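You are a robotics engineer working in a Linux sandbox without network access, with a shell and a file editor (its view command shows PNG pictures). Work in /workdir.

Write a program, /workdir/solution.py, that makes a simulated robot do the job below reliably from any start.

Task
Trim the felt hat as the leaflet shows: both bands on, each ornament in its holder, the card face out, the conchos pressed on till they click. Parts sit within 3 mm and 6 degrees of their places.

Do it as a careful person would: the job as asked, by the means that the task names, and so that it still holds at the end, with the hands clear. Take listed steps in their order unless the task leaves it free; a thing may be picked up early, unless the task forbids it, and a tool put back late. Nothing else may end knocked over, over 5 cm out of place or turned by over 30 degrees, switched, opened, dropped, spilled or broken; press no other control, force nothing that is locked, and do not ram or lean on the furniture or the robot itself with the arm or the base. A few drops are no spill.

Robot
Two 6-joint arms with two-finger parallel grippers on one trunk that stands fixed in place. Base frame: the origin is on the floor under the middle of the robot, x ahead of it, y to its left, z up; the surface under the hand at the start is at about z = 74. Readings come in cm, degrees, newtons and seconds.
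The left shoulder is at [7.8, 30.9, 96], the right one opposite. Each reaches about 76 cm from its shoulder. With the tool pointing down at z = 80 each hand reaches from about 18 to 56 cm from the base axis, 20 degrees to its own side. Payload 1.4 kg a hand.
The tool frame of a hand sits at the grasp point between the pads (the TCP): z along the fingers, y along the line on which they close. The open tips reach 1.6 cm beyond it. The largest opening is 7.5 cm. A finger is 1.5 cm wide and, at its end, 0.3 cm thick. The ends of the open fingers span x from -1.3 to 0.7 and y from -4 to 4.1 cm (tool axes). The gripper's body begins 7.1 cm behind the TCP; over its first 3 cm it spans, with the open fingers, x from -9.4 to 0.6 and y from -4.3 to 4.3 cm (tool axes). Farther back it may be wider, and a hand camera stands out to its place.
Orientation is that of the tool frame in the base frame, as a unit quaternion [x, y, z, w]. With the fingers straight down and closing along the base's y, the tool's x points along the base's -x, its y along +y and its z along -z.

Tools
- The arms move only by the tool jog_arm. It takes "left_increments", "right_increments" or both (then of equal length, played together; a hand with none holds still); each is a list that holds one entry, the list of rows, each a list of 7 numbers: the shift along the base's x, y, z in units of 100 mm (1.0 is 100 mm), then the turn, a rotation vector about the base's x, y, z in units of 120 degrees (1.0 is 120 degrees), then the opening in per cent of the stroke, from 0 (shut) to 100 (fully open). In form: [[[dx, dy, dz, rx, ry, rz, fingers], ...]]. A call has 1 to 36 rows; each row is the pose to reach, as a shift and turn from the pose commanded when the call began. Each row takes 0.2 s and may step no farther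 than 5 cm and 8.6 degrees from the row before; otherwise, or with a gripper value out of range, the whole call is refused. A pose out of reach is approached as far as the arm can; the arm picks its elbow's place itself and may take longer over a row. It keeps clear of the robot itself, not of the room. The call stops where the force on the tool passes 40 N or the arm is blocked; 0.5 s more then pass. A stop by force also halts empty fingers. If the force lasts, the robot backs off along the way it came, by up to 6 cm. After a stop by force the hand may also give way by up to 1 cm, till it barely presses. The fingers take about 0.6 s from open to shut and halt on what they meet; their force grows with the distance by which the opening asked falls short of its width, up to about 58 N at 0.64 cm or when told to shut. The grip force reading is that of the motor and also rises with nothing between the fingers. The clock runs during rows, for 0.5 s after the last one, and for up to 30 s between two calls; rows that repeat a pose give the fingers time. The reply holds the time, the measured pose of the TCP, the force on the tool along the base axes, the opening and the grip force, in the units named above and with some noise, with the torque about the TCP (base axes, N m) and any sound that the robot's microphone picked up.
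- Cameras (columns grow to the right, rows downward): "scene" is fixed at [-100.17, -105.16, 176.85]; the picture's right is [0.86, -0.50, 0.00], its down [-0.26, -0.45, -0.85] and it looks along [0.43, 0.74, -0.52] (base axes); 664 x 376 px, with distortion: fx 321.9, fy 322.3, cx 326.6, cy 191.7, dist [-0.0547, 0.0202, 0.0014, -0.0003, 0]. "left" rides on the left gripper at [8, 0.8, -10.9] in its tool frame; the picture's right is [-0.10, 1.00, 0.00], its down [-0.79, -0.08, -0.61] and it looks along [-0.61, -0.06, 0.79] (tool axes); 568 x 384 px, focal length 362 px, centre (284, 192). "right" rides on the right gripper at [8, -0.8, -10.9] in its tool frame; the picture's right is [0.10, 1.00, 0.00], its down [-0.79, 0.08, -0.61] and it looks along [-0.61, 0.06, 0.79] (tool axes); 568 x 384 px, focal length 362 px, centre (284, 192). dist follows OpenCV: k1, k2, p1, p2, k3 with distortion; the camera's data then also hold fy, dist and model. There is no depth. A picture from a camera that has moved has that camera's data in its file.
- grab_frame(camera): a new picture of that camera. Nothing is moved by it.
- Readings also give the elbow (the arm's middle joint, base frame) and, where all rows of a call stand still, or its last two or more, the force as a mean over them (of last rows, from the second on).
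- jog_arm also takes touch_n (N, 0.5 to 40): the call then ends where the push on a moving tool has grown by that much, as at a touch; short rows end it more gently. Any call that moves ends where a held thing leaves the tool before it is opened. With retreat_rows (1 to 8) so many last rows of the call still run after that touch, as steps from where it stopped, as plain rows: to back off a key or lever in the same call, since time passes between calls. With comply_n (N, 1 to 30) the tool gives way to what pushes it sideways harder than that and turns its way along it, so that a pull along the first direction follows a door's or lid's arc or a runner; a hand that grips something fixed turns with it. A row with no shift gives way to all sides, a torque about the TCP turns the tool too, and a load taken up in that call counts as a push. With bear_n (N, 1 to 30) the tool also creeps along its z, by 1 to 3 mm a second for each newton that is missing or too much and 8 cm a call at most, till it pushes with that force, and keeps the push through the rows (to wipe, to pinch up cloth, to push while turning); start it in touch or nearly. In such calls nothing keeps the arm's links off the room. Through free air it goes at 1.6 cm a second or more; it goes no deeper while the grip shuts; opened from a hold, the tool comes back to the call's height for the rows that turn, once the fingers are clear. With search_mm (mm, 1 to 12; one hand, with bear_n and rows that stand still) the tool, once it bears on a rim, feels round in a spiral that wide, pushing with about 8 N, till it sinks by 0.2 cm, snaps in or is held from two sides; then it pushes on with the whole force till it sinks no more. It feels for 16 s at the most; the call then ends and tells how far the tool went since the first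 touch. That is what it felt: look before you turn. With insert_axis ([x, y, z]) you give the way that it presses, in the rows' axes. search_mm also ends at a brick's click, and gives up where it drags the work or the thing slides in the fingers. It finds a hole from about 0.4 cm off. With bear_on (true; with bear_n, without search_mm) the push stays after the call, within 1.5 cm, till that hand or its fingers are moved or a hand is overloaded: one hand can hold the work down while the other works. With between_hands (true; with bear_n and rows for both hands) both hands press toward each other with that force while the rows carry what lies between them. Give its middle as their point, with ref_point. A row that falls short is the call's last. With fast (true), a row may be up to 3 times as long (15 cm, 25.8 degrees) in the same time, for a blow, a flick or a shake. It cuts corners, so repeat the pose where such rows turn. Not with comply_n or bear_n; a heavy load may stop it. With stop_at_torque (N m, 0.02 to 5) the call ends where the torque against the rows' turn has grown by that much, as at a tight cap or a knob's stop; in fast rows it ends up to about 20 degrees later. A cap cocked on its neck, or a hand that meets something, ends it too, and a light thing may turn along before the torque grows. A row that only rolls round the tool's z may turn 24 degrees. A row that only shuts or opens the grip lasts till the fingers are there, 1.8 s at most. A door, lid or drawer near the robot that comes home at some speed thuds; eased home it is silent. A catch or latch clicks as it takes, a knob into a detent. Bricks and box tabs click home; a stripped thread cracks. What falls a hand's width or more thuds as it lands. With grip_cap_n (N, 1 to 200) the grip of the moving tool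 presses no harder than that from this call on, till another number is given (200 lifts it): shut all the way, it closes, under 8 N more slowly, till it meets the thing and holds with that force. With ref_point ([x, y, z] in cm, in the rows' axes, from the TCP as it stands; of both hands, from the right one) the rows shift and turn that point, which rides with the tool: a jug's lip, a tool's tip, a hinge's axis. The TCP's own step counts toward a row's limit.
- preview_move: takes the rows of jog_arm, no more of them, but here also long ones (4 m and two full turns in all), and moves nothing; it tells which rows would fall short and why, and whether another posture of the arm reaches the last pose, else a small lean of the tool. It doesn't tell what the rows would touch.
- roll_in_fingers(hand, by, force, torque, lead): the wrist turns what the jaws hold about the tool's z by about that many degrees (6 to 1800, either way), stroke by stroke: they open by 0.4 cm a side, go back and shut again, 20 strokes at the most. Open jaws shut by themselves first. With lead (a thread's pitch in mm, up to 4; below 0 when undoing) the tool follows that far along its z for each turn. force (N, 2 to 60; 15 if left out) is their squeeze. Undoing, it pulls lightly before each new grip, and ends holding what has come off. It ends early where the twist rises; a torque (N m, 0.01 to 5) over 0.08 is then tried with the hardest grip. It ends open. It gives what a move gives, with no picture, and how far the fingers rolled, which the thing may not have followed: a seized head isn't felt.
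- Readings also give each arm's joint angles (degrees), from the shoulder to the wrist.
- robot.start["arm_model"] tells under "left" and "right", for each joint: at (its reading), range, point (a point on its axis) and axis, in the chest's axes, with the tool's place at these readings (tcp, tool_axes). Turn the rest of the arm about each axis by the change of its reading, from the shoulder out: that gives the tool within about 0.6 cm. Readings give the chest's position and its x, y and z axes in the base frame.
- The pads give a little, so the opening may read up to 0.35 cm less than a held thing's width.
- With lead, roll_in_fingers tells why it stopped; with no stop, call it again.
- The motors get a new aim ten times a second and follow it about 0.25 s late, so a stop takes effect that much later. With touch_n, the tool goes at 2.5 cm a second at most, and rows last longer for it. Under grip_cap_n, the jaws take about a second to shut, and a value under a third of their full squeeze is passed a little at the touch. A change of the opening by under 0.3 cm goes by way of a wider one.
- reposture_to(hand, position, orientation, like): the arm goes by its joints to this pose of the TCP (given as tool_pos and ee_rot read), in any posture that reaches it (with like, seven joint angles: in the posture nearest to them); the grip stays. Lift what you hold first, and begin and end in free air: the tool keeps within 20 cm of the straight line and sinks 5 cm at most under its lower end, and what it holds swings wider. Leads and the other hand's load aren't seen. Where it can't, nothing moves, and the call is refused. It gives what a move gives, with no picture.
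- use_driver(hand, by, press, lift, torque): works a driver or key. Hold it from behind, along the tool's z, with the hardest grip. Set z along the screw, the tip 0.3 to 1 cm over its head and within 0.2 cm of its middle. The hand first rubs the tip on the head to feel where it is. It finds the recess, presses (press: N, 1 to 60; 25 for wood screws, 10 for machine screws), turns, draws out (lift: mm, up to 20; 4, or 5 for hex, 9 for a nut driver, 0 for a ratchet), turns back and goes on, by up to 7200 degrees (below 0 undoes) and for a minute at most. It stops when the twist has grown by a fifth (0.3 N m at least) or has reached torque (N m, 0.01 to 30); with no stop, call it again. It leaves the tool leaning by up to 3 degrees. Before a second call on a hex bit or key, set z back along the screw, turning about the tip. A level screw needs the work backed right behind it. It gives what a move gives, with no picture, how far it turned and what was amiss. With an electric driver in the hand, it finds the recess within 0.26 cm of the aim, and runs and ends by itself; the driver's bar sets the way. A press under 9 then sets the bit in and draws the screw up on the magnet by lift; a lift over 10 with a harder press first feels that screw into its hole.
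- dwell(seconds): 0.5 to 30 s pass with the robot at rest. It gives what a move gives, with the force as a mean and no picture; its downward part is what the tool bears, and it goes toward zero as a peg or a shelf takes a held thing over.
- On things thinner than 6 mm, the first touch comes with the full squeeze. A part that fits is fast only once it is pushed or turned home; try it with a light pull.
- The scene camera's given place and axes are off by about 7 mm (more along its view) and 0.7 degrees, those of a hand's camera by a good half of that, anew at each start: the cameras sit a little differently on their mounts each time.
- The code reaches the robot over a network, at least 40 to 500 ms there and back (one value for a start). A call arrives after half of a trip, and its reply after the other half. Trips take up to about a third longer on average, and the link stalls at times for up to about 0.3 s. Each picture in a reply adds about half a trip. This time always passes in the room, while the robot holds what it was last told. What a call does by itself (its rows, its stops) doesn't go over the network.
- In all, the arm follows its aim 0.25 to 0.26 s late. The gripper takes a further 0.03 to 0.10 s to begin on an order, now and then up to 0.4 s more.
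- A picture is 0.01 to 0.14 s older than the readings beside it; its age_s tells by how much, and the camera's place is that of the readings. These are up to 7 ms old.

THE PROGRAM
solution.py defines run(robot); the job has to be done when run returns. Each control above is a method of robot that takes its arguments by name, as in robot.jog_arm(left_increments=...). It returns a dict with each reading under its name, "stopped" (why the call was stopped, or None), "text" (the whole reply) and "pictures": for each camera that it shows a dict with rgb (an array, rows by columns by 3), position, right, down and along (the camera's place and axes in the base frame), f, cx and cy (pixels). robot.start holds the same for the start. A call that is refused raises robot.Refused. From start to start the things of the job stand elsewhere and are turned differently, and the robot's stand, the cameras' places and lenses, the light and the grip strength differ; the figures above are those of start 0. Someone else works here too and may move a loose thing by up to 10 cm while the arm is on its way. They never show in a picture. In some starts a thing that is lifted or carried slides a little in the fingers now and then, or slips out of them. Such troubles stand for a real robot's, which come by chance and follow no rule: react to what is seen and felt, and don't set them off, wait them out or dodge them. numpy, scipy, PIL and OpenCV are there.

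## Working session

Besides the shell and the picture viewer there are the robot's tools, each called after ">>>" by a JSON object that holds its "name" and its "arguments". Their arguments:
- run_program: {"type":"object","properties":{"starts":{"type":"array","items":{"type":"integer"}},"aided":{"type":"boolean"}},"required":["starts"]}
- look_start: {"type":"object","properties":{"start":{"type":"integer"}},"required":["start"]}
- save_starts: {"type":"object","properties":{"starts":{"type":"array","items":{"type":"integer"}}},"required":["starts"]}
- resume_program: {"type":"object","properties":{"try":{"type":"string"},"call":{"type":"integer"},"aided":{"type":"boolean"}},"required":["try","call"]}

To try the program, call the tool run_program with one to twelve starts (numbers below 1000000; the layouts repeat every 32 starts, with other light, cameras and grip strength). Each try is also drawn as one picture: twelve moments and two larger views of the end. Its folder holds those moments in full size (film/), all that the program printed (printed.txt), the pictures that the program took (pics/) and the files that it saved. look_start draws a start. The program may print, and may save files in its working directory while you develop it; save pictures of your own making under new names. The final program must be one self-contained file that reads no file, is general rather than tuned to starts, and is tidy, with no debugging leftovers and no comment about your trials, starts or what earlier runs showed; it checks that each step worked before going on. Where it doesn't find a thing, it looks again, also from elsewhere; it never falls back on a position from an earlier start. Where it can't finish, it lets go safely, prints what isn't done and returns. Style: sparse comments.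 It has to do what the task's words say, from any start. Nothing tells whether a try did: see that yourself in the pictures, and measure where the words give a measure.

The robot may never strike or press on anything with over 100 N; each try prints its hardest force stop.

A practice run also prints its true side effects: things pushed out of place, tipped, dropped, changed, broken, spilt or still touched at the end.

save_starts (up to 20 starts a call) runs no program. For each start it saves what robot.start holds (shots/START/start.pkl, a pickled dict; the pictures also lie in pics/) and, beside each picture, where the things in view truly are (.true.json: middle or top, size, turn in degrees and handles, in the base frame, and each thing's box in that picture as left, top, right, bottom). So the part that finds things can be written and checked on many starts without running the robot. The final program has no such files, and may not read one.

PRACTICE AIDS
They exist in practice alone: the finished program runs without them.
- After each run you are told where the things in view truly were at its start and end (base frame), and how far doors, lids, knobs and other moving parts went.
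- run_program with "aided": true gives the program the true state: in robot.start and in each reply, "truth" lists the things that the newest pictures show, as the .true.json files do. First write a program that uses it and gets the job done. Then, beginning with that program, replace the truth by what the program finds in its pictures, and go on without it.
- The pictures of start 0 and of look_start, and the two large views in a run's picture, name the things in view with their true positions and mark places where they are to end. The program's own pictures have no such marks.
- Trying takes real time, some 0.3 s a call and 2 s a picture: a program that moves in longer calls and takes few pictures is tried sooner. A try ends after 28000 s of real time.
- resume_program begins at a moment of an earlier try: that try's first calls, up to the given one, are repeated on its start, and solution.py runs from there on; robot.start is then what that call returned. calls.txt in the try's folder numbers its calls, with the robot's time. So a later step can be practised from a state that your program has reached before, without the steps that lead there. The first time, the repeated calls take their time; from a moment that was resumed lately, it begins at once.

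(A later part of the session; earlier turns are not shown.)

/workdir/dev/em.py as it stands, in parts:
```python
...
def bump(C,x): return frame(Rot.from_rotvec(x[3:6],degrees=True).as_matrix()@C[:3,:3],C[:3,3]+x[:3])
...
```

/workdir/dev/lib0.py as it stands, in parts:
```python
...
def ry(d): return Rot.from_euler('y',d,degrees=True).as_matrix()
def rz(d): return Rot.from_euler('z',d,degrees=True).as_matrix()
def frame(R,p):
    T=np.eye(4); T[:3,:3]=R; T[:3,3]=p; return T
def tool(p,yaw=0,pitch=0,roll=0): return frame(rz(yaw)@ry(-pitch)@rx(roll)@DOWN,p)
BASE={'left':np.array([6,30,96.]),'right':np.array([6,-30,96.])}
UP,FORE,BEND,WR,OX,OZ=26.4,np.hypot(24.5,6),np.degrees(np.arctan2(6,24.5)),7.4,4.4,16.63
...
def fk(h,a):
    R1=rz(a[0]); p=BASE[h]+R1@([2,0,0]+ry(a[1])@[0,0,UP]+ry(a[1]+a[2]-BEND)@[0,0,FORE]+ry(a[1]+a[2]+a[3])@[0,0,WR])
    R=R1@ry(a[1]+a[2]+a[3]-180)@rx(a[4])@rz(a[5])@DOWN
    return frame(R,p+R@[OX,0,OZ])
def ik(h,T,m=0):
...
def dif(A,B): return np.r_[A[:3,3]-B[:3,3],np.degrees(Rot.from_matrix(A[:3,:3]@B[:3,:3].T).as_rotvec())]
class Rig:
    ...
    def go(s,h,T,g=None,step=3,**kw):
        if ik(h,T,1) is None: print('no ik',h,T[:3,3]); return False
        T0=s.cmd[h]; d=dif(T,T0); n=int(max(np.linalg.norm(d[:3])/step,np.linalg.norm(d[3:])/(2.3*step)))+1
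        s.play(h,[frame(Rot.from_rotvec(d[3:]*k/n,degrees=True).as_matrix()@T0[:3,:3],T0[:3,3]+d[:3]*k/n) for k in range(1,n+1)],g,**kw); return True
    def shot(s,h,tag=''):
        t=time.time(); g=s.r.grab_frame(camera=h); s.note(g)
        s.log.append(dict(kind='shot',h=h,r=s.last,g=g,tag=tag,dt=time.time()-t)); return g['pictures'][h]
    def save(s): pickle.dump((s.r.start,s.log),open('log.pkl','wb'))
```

View /workdir/tmp/a.png

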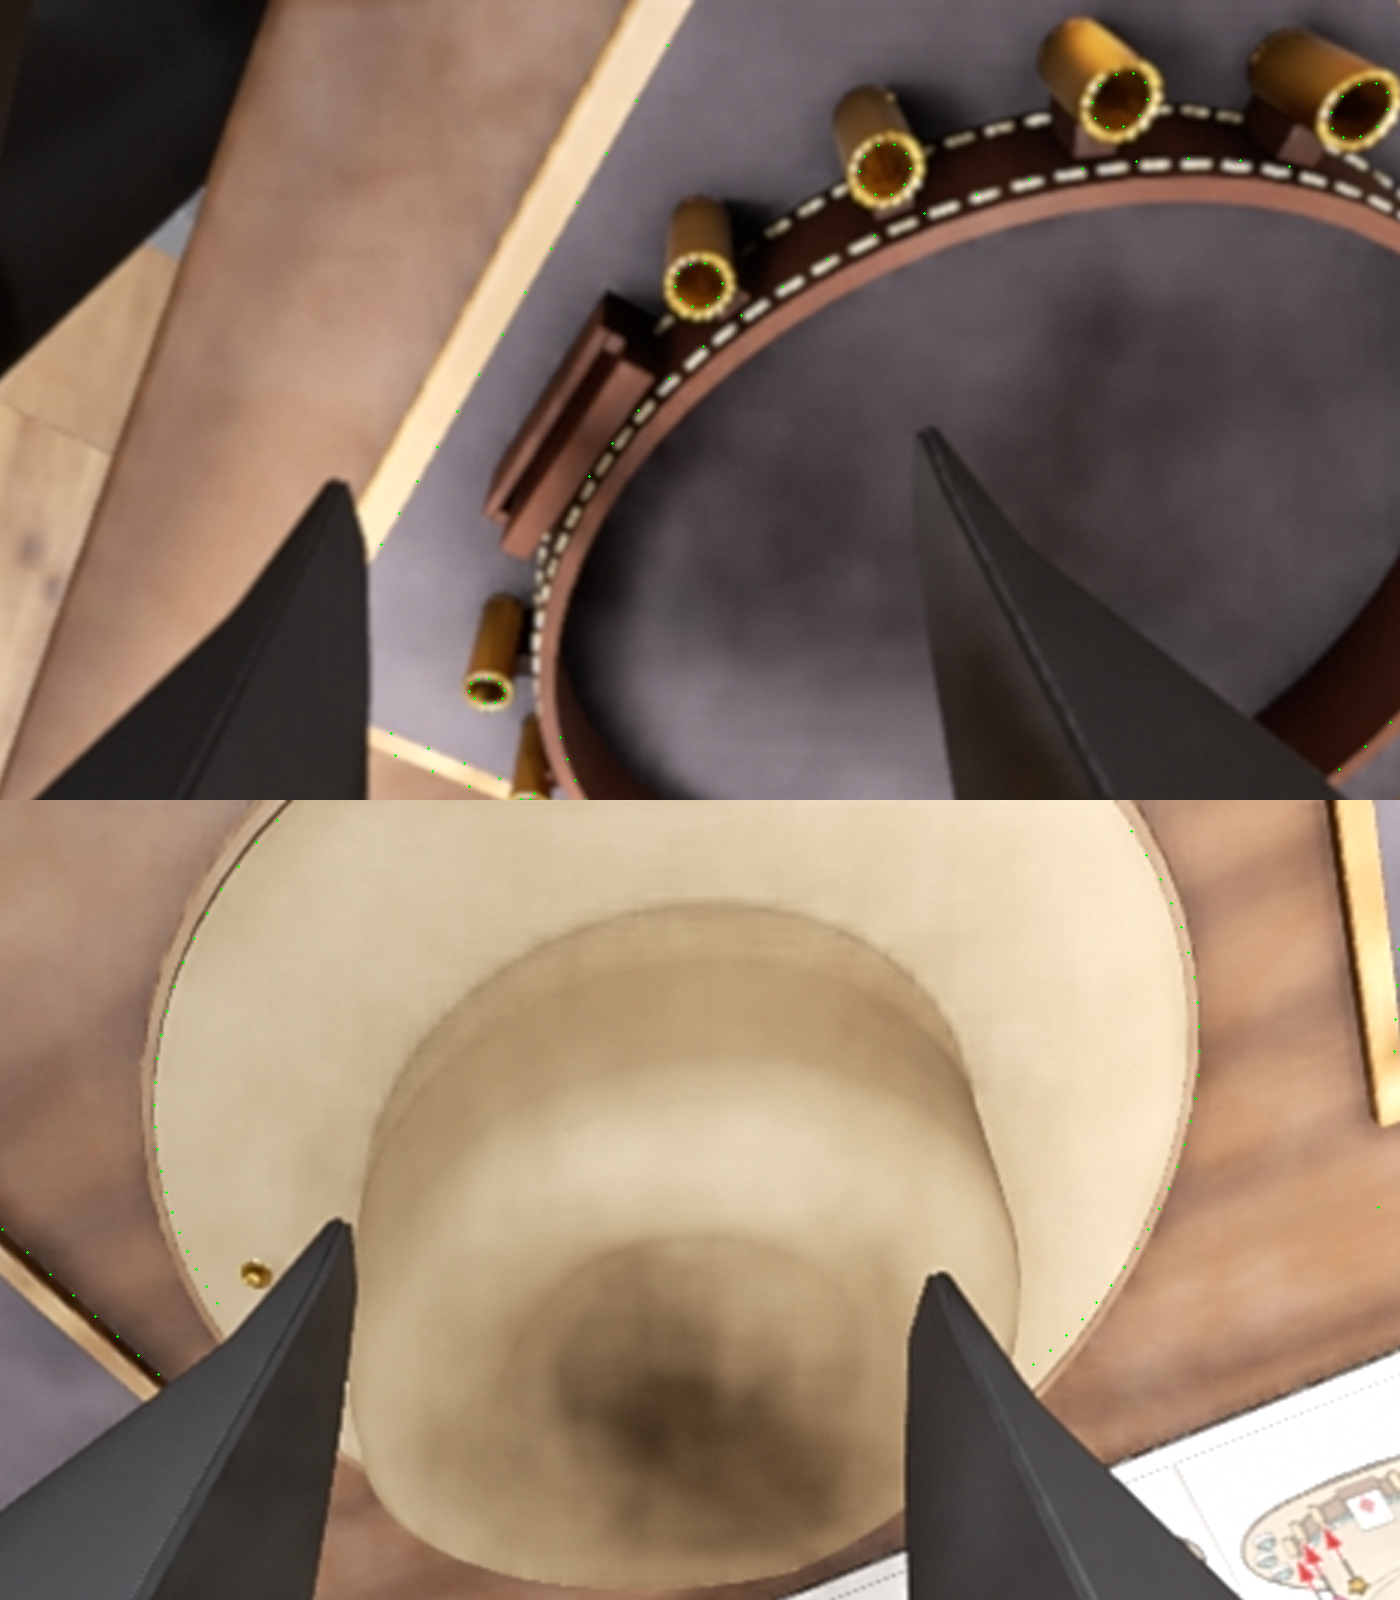

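```bash
cd /workdir; cat > dev/k1.py <<'EOF'
import sys; sys.path.insert(0,'/workdir/dev')
from em import *
F,D,off=pickle.load(open('tmp/fits2.pkl','rb'))
F=[f for f in F if 'H' in f and f['sc']>(int(sys.argv[1]))]
def chain(h,a):
    R1=rz(a[0]); p0=BASE[h]; p1=p0+R1@[2,0,0]; p2=p1+R1@ry(a[1])@[0,0,UP]; p3=p2+R1@ry(a[1]+a[2]-BEND)@[0,0,FORE]; p4=p3+R1@ry(a[1]+a[2]+a[3])@[0,0,WR]
    Rp=R1@ry(a[1]+a[2]+a[3]-180); T=fk(h,a)
    ax=[R1[:,2],R1[:,1],R1[:,1],R1[:,1],Rp[:,0],-T[:3,2]]; P=[p0,p1,p2,p3,p4,p4]
    M=[(1.2,(p1+p2)/2,1),(0.9,(p2+p3)/2,2),(0.45,(p3+p4)/2,3),(0.35,p4,4),(0.6,(T@[-4.4,0,-10,1])[:3],5),(0.1,(T@[8,0,-11,1])[:3],5)]
    return np.array([sum(np.cross(c-P[j],[0,0,-9.8*m])@ax[j] for m,c,k in M if k>=j)/100 for j in range(6)])
G={}
for f in F:
    f['tau']=chain(f['h'],f['q']); f['X']=np.linalg.inv(fk(f['h'],f['q']))@f['C0']; G.setdefault((f['s'],f['h']),len(G))
    cov=np.linalg.inv(f['H']/1.0**2+np.eye(6)*1e-3)+np.diag([.03]*3+[.08]*3)**2; f['W']=np.linalg.cholesky(np.linalg.inv(cov)).T
def res(p,mode,full=False):
    out=[]; sh=p[-12:]
    for f in F:
        z=p[12*G[f['s'],f['h']]:][:12]; dq=z[:6]+sh[:6]*f['tau']+sh[6:]*np.tanh(f['tau']/0.05)
        X=f['X']; X=frame(Rot.from_rotvec(z[9:],degrees=True).as_matrix()@X[:3,:3],X[:3,3]+z[6:9])
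        d=dif(fk(f['h'],f['q']+dq)@X,bump(f['C0'],f['x'])); out.append(d if full else f['W']@d)
    if full: return np.array(out)
    return np.r_[np.concatenate(out),(p[:-12].reshape(-1,12)/([3]*6+[.4]*6)).ravel(),sh/([1e-3,1,1e-3][mode] if mode!=3 else 1)*np.r_[[1]*6,[0]*6]+sh*np.r_[[0]*6,[1 if mode>1 else 1e3]*6]]
for mode in (0,1,3):
    r=least_squares(res,np.zeros(12*len(G)+12),args=(mode,),loss='cauchy',f_scale=2,max_nfev=15); print(mode,r.cost,len(F))
    print(r.x.reshape(-1,12))
for f,d in zip(F,res(r.x,mode,True)): print(f['s'],f['i'],f['h'][0],d,f['tau'][1:],f['sc'])
EOF
export OMP_NUM_THREADS=1 OPENBLAS_NUM_THREADS=1; time timeout 550 python dev/k1.py 75
```

```text
0 591.5926577537953 60
[[-0.3   1.34 -1.29  1.51  1.12 -0.28  0.38 -0.15 -0.15  0.01 -0.55  0.1 ]
 [-0.33  0.22  0.58 -0.76 -0.24  1.06  0.4  -0.19 -0.7  -0.62 -0.75 -0.31]
 [-0.5  -1.98  1.38 -1.88 -1.2   0.74  0.07  0.13  0.08 -0.04 -0.59 -0.25]
 [ 2.39  2.51 -0.82  1.96 -3.39 -0.4  -0.86  0.04 -0.17 -0.13 -0.07  0.32]
 [ 1.38  0.16  0.11  0.19 -1.72  2.38  0.13 -0.08 -0.01 -0.19 -0.42 -1.81]
 [-1.6   0.72  0.11 -0.6   2.38 -1.66 -0.15  0.27 -0.31  0.01 -0.01  0.73]
 [ 0.    0.    0.    0.    0.    0.    0.    0.    0.    0.    0.    0.  ]]
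1 628.0564304647916 60
[[-0.26  0.5  -0.76  1.3   1.09 -0.26  0.33 -0.16 -0.21 -0.05 -0.39  0.17]
 [ 0.02 -0.12  0.14 -0.37 -0.16  0.64  0.72 -0.11 -0.5  -0.39 -0.69 -0.38]
 [-0.43 -1.63  0.56 -1.26 -1.24  0.5   0.25  0.26  0.14  0.21 -0.75 -0.4 ]
 [ 0.89  0.86  0.57  0.89 -2.75  0.49 -0.9   0.06 -0.17  0.45 -0.05 -0.24]
 [ 1.3  -0.39  0.23  0.27 -1.69  2.27  0.14 -0.1  -0.02 -0.21 -0.34 -1.96]
 [-1.45 -0.12  0.23 -0.16  2.27 -1.48 -0.2   0.32 -0.13 -0.05  0.01  1.05]
 [ 0.    0.13 -0.06  0.3   0.75 -0.02 -0.   -0.    0.   -0.    0.   -0.  ]]
3 566.4354194988057 60
[[-0.3   0.75 -1.16  1.5   1.08 -0.25  0.36 -0.15 -0.08 -0.08 -0.23  0.11]
 [-0.2  -0.24  0.39 -0.55  0.14  0.83  0.64 -0.04 -0.54 -0.07 -0.39 -0.42]
 [-0.51 -1.86  1.08 -1.74 -1.15  0.64  0.14  0.19  0.06  0.14 -0.48 -0.36]
 [ 1.3   0.76  0.41  1.28 -2.73  0.26 -0.78  0.28  0.    0.45  0.1  -0.03]
 [ 1.24 -0.31 -0.09  0.51 -1.68  2.35  0.16 -0.09  0.18 -0.21 -0.18 -1.97]
 [-1.66  0.08  0.28 -0.48  2.32 -1.48 -0.12  0.31 -0.14 -0.1   0.16  0.9 ]
 [ 0.    0.23 -0.24  1.6   0.26 -0.04  0.   -0.73  0.83 -0.3   0.17 -0.78]]
2 0 l [-0.07 -0.09 -0.07  0.18 -0.21 -0.13] [ 4.69  4.68 -0.14  0.04  0.  ] 195
2 1 l [-0.08 -0.03 -0.17  0.11 -0.03 -0.06] [ 5.51  4.36 -0.44  0.06  0.  ] 157
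2 2 l [-0.09  0.17  0.14 -0.4  -0.04 -0.14] [ 5.11  4.72 -0.08  0.11  0.  ] 186
2 3 l [ 0.36  0.18  0.06 -0.35  0.41  0.26] [ 5.98  4.82  0.02  0.12 -0.  ] 175
2 4 l [-0.01  0.01  0.03 -0.01 -0.07  0.14] [ 4.38  4.68 -0.12 -0.05 -0.  ] 210
2 5 l [ 0.19  0.09 -0.09 -0.05  0.37  0.07] [ 5.25  4.74 -0.06 -0.11 -0.  ] 221
2 6 l [-1.41  0.18 -1.17 -0.41 -3.46 -0.25] [ 5.73  5.11  0.3  -0.01  0.  ] 82
2 11 l [-1.   -0.77  0.6   1.54 -0.34  0.58] [ 7.86  4.69 -0.12  0.05 -0.  ] 99
2 12 l [-0.04  0.02  0.02 -0.04 -0.14  0.01] [ 4.53  4.4  -0.14  0.04  0.  ] 194
2 14 l [-0.03 -0.16  0.02  0.05  0.07 -0.26] [ 4.46  3.7  -0.12 -0.06 -0.  ] 106
2 15 l [-0.02  0.03  0.03 -0.06 -0.    0.11] [ 4.21  3.76 -0.05  0.12  0.  ] 117
2 16 r [ 0.07  0.37  0.01 -0.38 -0.07 -0.21] [ 4.56  4.7  -0.12  0.05  0.  ] 203
2 17 r [ 0.01  0.09  0.01 -0.33 -0.01  0.15] [ 4.    4.62 -0.13 -0.04 -0.  ] 180
2 18 r [ 0.39  0.05  0.03 -0.15  0.9   0.09] [ 4.95  4.57 -0.09 -0.11 -0.  ] 202
2 19 r [ 0.02  0.23  0.23 -0.34  0.36 -0.47] [ 5.    4.69 -0.05  0.11 -0.  ] 206
2 20 r [ 0.67 -0.05  0.01  0.04  0.88  0.18] [5.81 4.68 0.01 0.12 0.  ] 206
2 23 r [-0.34  0.39 -0.59 -0.92 -1.18 -0.37] [ 5.45  4.8   0.18  0.12 -0.03] 97
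2 26 r [ 0.39 -0.38  0.6   0.09  1.61 -0.13] [ 7.06  4.7  -0.12 -0.02 -0.  ] 78
2 27 r [ 0.23 -0.57  0.17  0.56  0.91 -0.06] [ 7.61  4.72 -0.09 -0.07  0.  ] 117
2 29 r [-0.02 -0.33  0.41  0.67  1.14  0.32] [ 8.28  4.78 -0.03 -0.1   0.  ] 86
19 0 l [ 0.06 -0.03 -0.03  0.12  0.15 -0.17] [ 4.86  4.68 -0.14  0.04 -0.  ] 182
19 1 l [ 0.09 -0.07  0.12  0.27  0.28 -0.03] [ 5.5   4.37 -0.44  0.06  0.  ] 191
19 2 l [-0.04  0.1   0.06 -0.08 -0.1  -0.12] [ 5.08  4.71 -0.08  0.11  0.  ] 193
19 3 l [ 0.44  0.    0.19 -0.06  0.23  0.3 ] [5.92 4.82 0.01 0.12 0.  ] 192
19 4 l [ 0.15  0.02 -0.04 -0.17  0.42  0.14] [ 4.43  4.68 -0.11 -0.05 -0.  ] 195
19 5 l [ 0.62  0.03  0.05 -0.09  1.08  0.01] [ 5.27  4.73 -0.07 -0.11 -0.  ] 192
19 10 l [ 0.76 -1.09  1.9   2.29  1.02 -0.61] [ 8.56  4.94  0.14 -0.01  0.  ] 103
19 11 l [-0.65 -0.16  1.02  1.37 -0.59  0.42] [ 7.86  4.69 -0.12  0.05 -0.  ] 98
19 12 l [ 0.14  0.13  0.02 -0.13  0.06  0.04] [ 4.4   4.41 -0.13  0.04 -0.  ] 193
19 13 l [-0.05  0.04  0.05 -0.16 -0.09 -0.34] [ 4.49  3.57 -0.32  0.06  0.  ] 77
19 14 l [ 0.4   0.11  0.03 -0.07  0.46 -0.22] [ 4.41  3.7  -0.12 -0.06 -0.  ] 109
19 15 l [ 0.11 -0.32 -0.05  0.21  0.02  0.12] [ 4.09  3.78 -0.04  0.12  0.  ] 128
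19 16 r [-0.44  0.12 -0.29 -0.24 -1.49 -0.03] [ 4.43  4.69 -0.13  0.05  0.  ] 218
19 17 r [-0.46 -0.18 -0.17 -0.01 -1.32  0.08] [ 3.89  4.62 -0.13 -0.04 -0.  ] 181
19 18 r [-0.12 -0.56  0.11  0.62 -0.03  0.  ] [ 4.76  4.59 -0.08 -0.11 -0.  ] 190
19 19 r [-0.84  0.1  -0.11 -0.34 -1.44 -0.16] [ 4.8   4.7  -0.05  0.11 -0.  ] 192
19 20 r [-0.76  0.06 -0.17  0.13 -1.61  0.32] [5.6  4.68 0.01 0.12 0.  ] 205
19 21 r [-1.06 -0.08 -0.57 -0.33 -2.4  -1.07] [ 6.72  4.75  0.07 -0.14  0.04] 81
19 23 r [-0.88  0.54 -0.71  0.17 -2.14 -0.  ] [ 5.38  4.78  0.17  0.11 -0.03] 93
19 27 r [-0.92  1.06 -0.22  0.55 -0.18 -0.25] [ 7.56  4.73 -0.08 -0.07  0.  ] 80
19 29 r [-0.41  0.39 -1.03  0.36  1.03  0.17] [ 8.29  4.79 -0.03 -0.1   0.  ] 81
30 0 l [ 0.02  0.05 -0.04 -0.02  0.02 -0.03] [ 4.81  4.69 -0.13  0.03  0.  ] 181
30 1 l [ 0.13 -0.08 -0.08 -0.01  0.25 -0.05] [ 5.43  4.36 -0.44  0.05  0.  ] 140
30 2 l [-0.05 -0.03 -0.04  0.04 -0.07 -0.17] [ 5.    4.71 -0.09  0.11  0.  ] 183
30 3 l [ 0.25  0.13  0.02 -0.2   0.18  0.17] [ 5.87  4.82  0.02  0.12 -0.  ] 177
30 4 l [ 0.02  0.02 -0.05 -0.13 -0.    0.08] [ 4.35  4.68 -0.12 -0.05 -0.  ] 213
30 5 l [ 0.05 -0.03  0.    0.13  0.15  0.07] [ 5.23  4.75 -0.05 -0.11 -0.  ] 213
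30 6 l [-1.64  0.27 -1.21 -0.01 -3.74 -0.3 ] [ 5.71  5.13  0.32 -0.01  0.  ] 77
30 10 l [-0.17 -0.47  0.92  0.73 -0.29  0.08] [ 8.37  4.93  0.13 -0.01 -0.  ] 91
30 11 l [-0.3  -0.25  0.83  0.94 -0.15  0.12] [ 7.69  4.68 -0.12  0.04 -0.  ] 83
30 12 l [-0.02 -0.01  0.03 -0.   -0.08 -0.04] [ 4.37  4.41 -0.13  0.04  0.  ] 190
30 14 l [ 0.03 -0.22  0.05 -0.1   0.02 -0.28] [ 4.35  3.68 -0.12 -0.07 -0.  ] 112
30 15 l [-0.17 -0.11 -0.01  0.1  -0.07  0.08] [ 4.11  3.75 -0.05  0.12  0.  ] 125
30 16 r [-0.41  0.15 -0.16 -0.01 -0.68 -0.09] [ 4.34  4.69 -0.12  0.06  0.  ] 186
30 17 r [-0.17 -0.02 -0.01  0.13 -0.4  -0.04] [ 3.77  4.61 -0.14 -0.03 -0.  ] 183
30 18 r [ 0.01 -0.15  0.09  0.41  0.11  0.06] [ 4.62  4.58 -0.08 -0.1  -0.  ] 189
30 19 r [-0.23  0.04  0.06 -0.03  0.13 -0.23] [ 4.8   4.7  -0.04  0.11 -0.  ] 205
30 20 r [ 0.06 -0.04 -0.14  0.02  0.03  0.14] [5.62 4.69 0.01 0.12 0.  ] 219
30 23 r [-0.39  0.11 -0.48 -0.55 -1.39 -0.09] [ 5.07  4.86  0.22  0.11 -0.03] 81
30 27 r [-1.11  1.85 -0.18 -1.78 -1.62 -1.27] [ 7.91  4.71 -0.09 -0.06  0.  ] 87
real	1m10.229s
user	1m9.994s
sys	0m0.168s
```

```bash
cd /workdir; cat > dev/f1.py <<'EOF'
import sys; sys.path.insert(0,'/workdir/dev')
from em import *
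st,L=pickle.load(open('runs/006_start30/log.pkl','rb'))
S=[e for e in L if e['kind']=='shot']
for i,e in enumerate(S[30:42]): print(30+i,e['h'],e['r'][e['h']+'_grip_width'],e['tag'])
ims=[cv2.resize(S[i]['g']['pictures'][S[i]['h']]['rgb'][120:],None,fx=1.5,fy=1.5,interpolation=cv2.INTER_CUBIC) for i in (29,33,34,35)]
ims=[(255*(x/255.)**0.6).astype(np.uint8) for x in ims]
cv2.imwrite('tmp/a.png',np.vstack([np.hstack(ims[:2]),np.hstack(ims[2:])])[...,::-1])
EOF
python dev/f1.py
```

```text
30 right 7.51 
31 right 7.51 
32 right 7.51 
33 right 3.79 grip
34 right 1.54 grip
35 right 0.0 grip
36 right 0.0 
37 right 0.0 
38 right 0.0 
39 right 0.0 
40 right 0.0 
```

View /workdir/tmp/a.png

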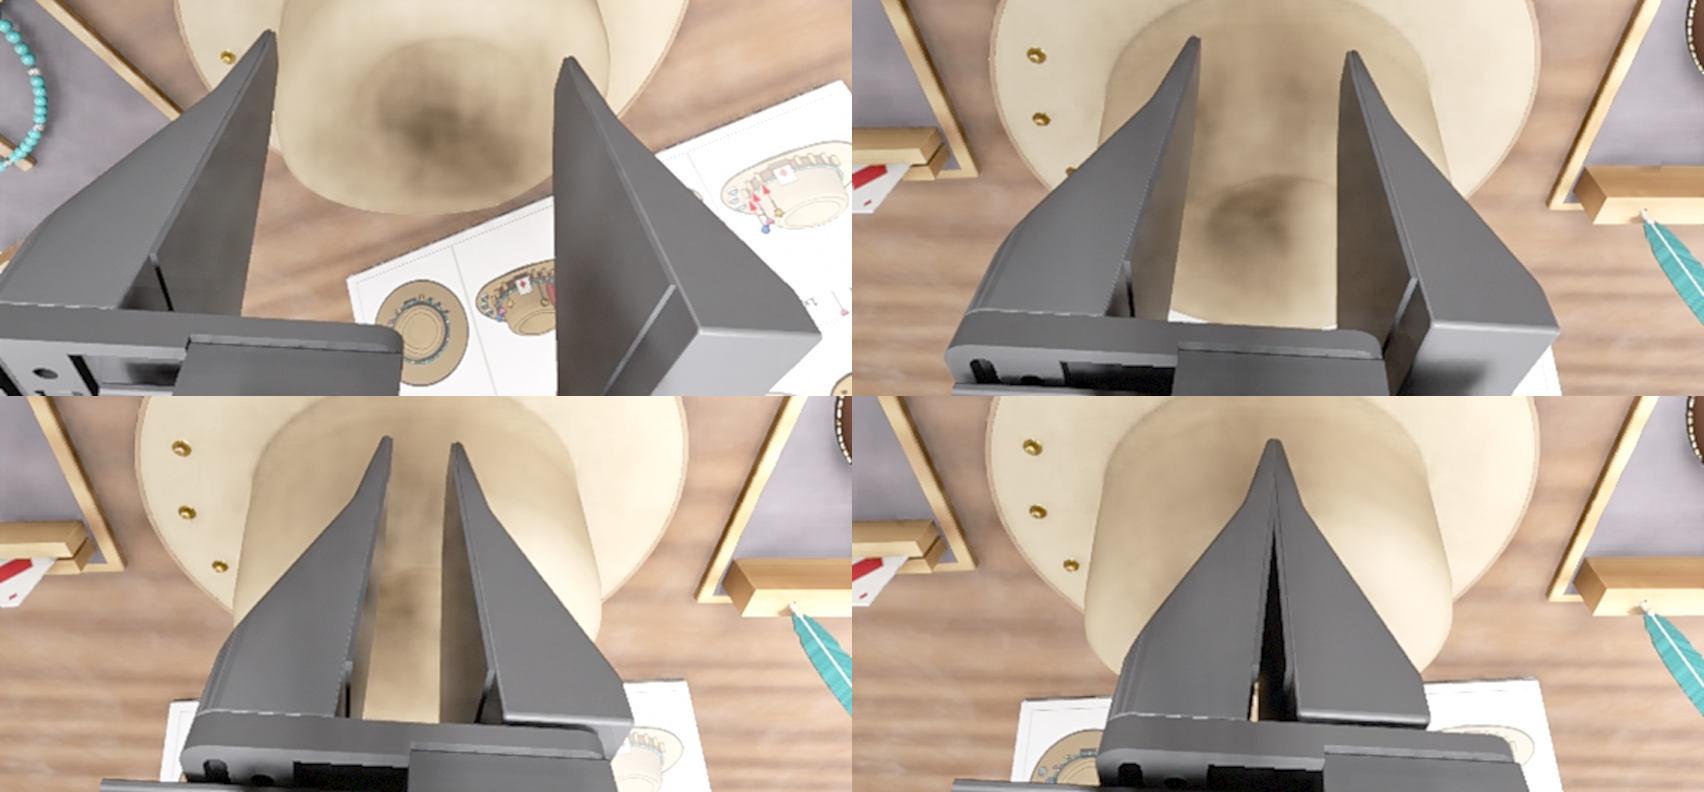

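```bash
cd /workdir; cat > dev/e3.py <<'EOF'
VIEWS={'left':[((27,30,100),0,-5,100),((30,36,98),-50,0,0),((26,24,100),60,0,0),((36,36,98),-100,0,0),((34,16,98),-60,0,0),((42,22,100),0,15,0),((40,34,100),30,15,0),((32,10,100),-20,5,50)],
 'right':[((27,-36,100),0,-5,100),((32,-26,98),-70,0,0),((30,-52,98),40,0,0),((36,-44,99),0,5,0),((36,-32,98),90,0,0),((26,-16,102),10,0,0),((38,-18,99),60,5,50)]}
def run(robot):
    a=Rig(robot)
    seen=[]
    for h in ('left','right'):
        for p,yaw,pitch,g in VIEWS[h]:
            if a.go(h,tool(p,yaw,pitch),g):
                a.shot(h)
        a.go(h,tool((24,36 if h=='left' else -36,102)))
    a.save()
EOF
cat dev/lib0.py dev/e3.py > solution.py; python - <<'EOF'
exec(open('/workdir/solution.py').read())
for h in VIEWS:
    for p,y,pi,g in VIEWS[h]: print(h,p,ik(h,tool(p,y,pi),1))
    print(ik(h,tool((24,36 if h=='left' else -36,102))))
# finger side views
for p in [(33,-16,98),(33,-14,94),(30,-18,100)]:
  for yaw in (60,75,90):
    for pi in (15,25,35): print(p,yaw,pi,ik('right',tool(p,yaw,pi),1))
EOF
```

```text
left (27, 30, 100) [  0.     0.61 100.52  83.87   0.     0.  ]
left (30, 36, 98) [  5.6   -0.57 105.17  75.4    0.   -55.6 ]
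left (26, 24, 100) [ -5.63 -10.54 109.58  80.96   0.    65.63]
left (36, 36, 98) [   3.26    4.48   99.94   75.58    0.   -103.26]
left (34, 16, 98) [-30.53  17.3   84.59  78.11   0.   -29.47]
left (42, 22, 100) [-12.55  17.48  79.04  68.83   3.22  12.13]
left (40, 34, 100) [ 6.67 11.63 86.38 68.17  5.88 22.61]
left (32, 10, 100) [-36.14  17.56  79.02  78.62   1.39  16.09]
[ 15.    -8.13 103.    85.12   0.   -15.  ]
right (27, -36, 100) [-12.6    2.01  99.08  83.78  -1.09  12.56]
right (32, -26, 98) [ -0.28   0.62 103.98  75.4    0.   -69.72]
right (30, -52, 98) [-35.01  13.57  89.35  77.07   0.    75.01]
right (36, -44, 99) [-23.03  17.78  81.    76.61   1.95  22.95]
right (36, -32, 98) [ 4.57  6.25 98.   75.75  0.   85.43]
right (26, -16, 102) [ 31.25   3.27  92.12  84.61   0.   -21.25]
right (38, -18, 99) [23.48 19.63 78.53 77.83  2.97 36.41]
[-15.    -8.13 103.    85.12   0.    15.  ]
(33, -16, 98) 60 15 [ 27.35   3.29 100.32  63.67   8.03  31.75]
(33, -16, 98) 60 25 [ 24.04  -4.2  109.04  54.48  14.37  33.32]
(33, -16, 98) 60 35 [ 20.24 -11.11 117.69  45.12  21.52  34.28]
(33, -16, 98) 75 15 [27.33  4.   99.43 66.35 11.03 46.68]
(33, -16, 98) 75 25 [ 22.88  -1.75 106.29  59.48  19.49  49.36]
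(33, -16, 98) 75 35 [ 17.99  -6.66 113.06  52.73  28.76  51.61]
(33, -16, 98) 90 15 [27.32  4.92 98.29 69.78 13.29 61.86]
(33, -16, 98) 90 25 [ 22.09   1.38 102.77  65.9   23.05  65.87]
(33, -16, 98) 90 35 [ 16.63  -1.04 107.06  62.65  33.34  69.96]
(33, -14, 94) 60 15 [ 30.6    5.93 106.61  54.32   7.3   28.56]
(33, -14, 94) 60 25 [ 27.68  -1.62 115.83  44.29  13.06  29.83]
(33, -14, 94) 60 35 [ 24.32  -8.48 124.92  33.94  19.55  30.46]
(33, -14, 94) 75 15 [ 30.58   6.55 105.78  56.84  10.44  43.43]
(33, -14, 94) 75 25 [ 26.49   0.58 113.22  49.03  18.46  45.7 ]
(33, -14, 94) 75 35 [ 21.96  -4.49 120.5   41.16  27.28  47.43]
(33, -14, 94) 90 15 [ 30.57   7.4  104.67  60.17  12.88  58.56]
(33, -14, 94) 90 25 [ 25.64   3.49 109.78  55.33  22.4   62.09]
(33, -14, 94) 90 35 [ 20.45   0.75 114.59  50.91  32.51  65.53]
(30, -18, 100) 60 15 [ 26.5   -4.26 103.26  68.41   8.21  32.59]
(30, -18, 100) 60 25 [ 22.62 -11.72 110.88  60.5   14.87  34.7 ]
(30, -18, 100) 60 35 [ 18.07 -18.69 118.59  52.59  22.54  36.35]
(30, -18, 100) 75 15 [ 26.48  -3.54 102.44  71.04  11.18  47.53]
(30, -18, 100) 75 25 [ 21.33  -9.14 108.36  65.34  19.91  50.95]
(30, -18, 100) 75 35 [ 15.59 -13.9  114.27  60.01  29.59  54.18]
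(30, -18, 100) 90 15 [ 26.46  -2.6  101.41  74.38  13.4   62.74]
(30, -18, 100) 90 25 [ 20.47  -5.91 105.18  71.47  23.32  67.61]
(30, -18, 100) 90 35 [ 14.18  -8.03 108.84  69.45  33.79  72.85]
```

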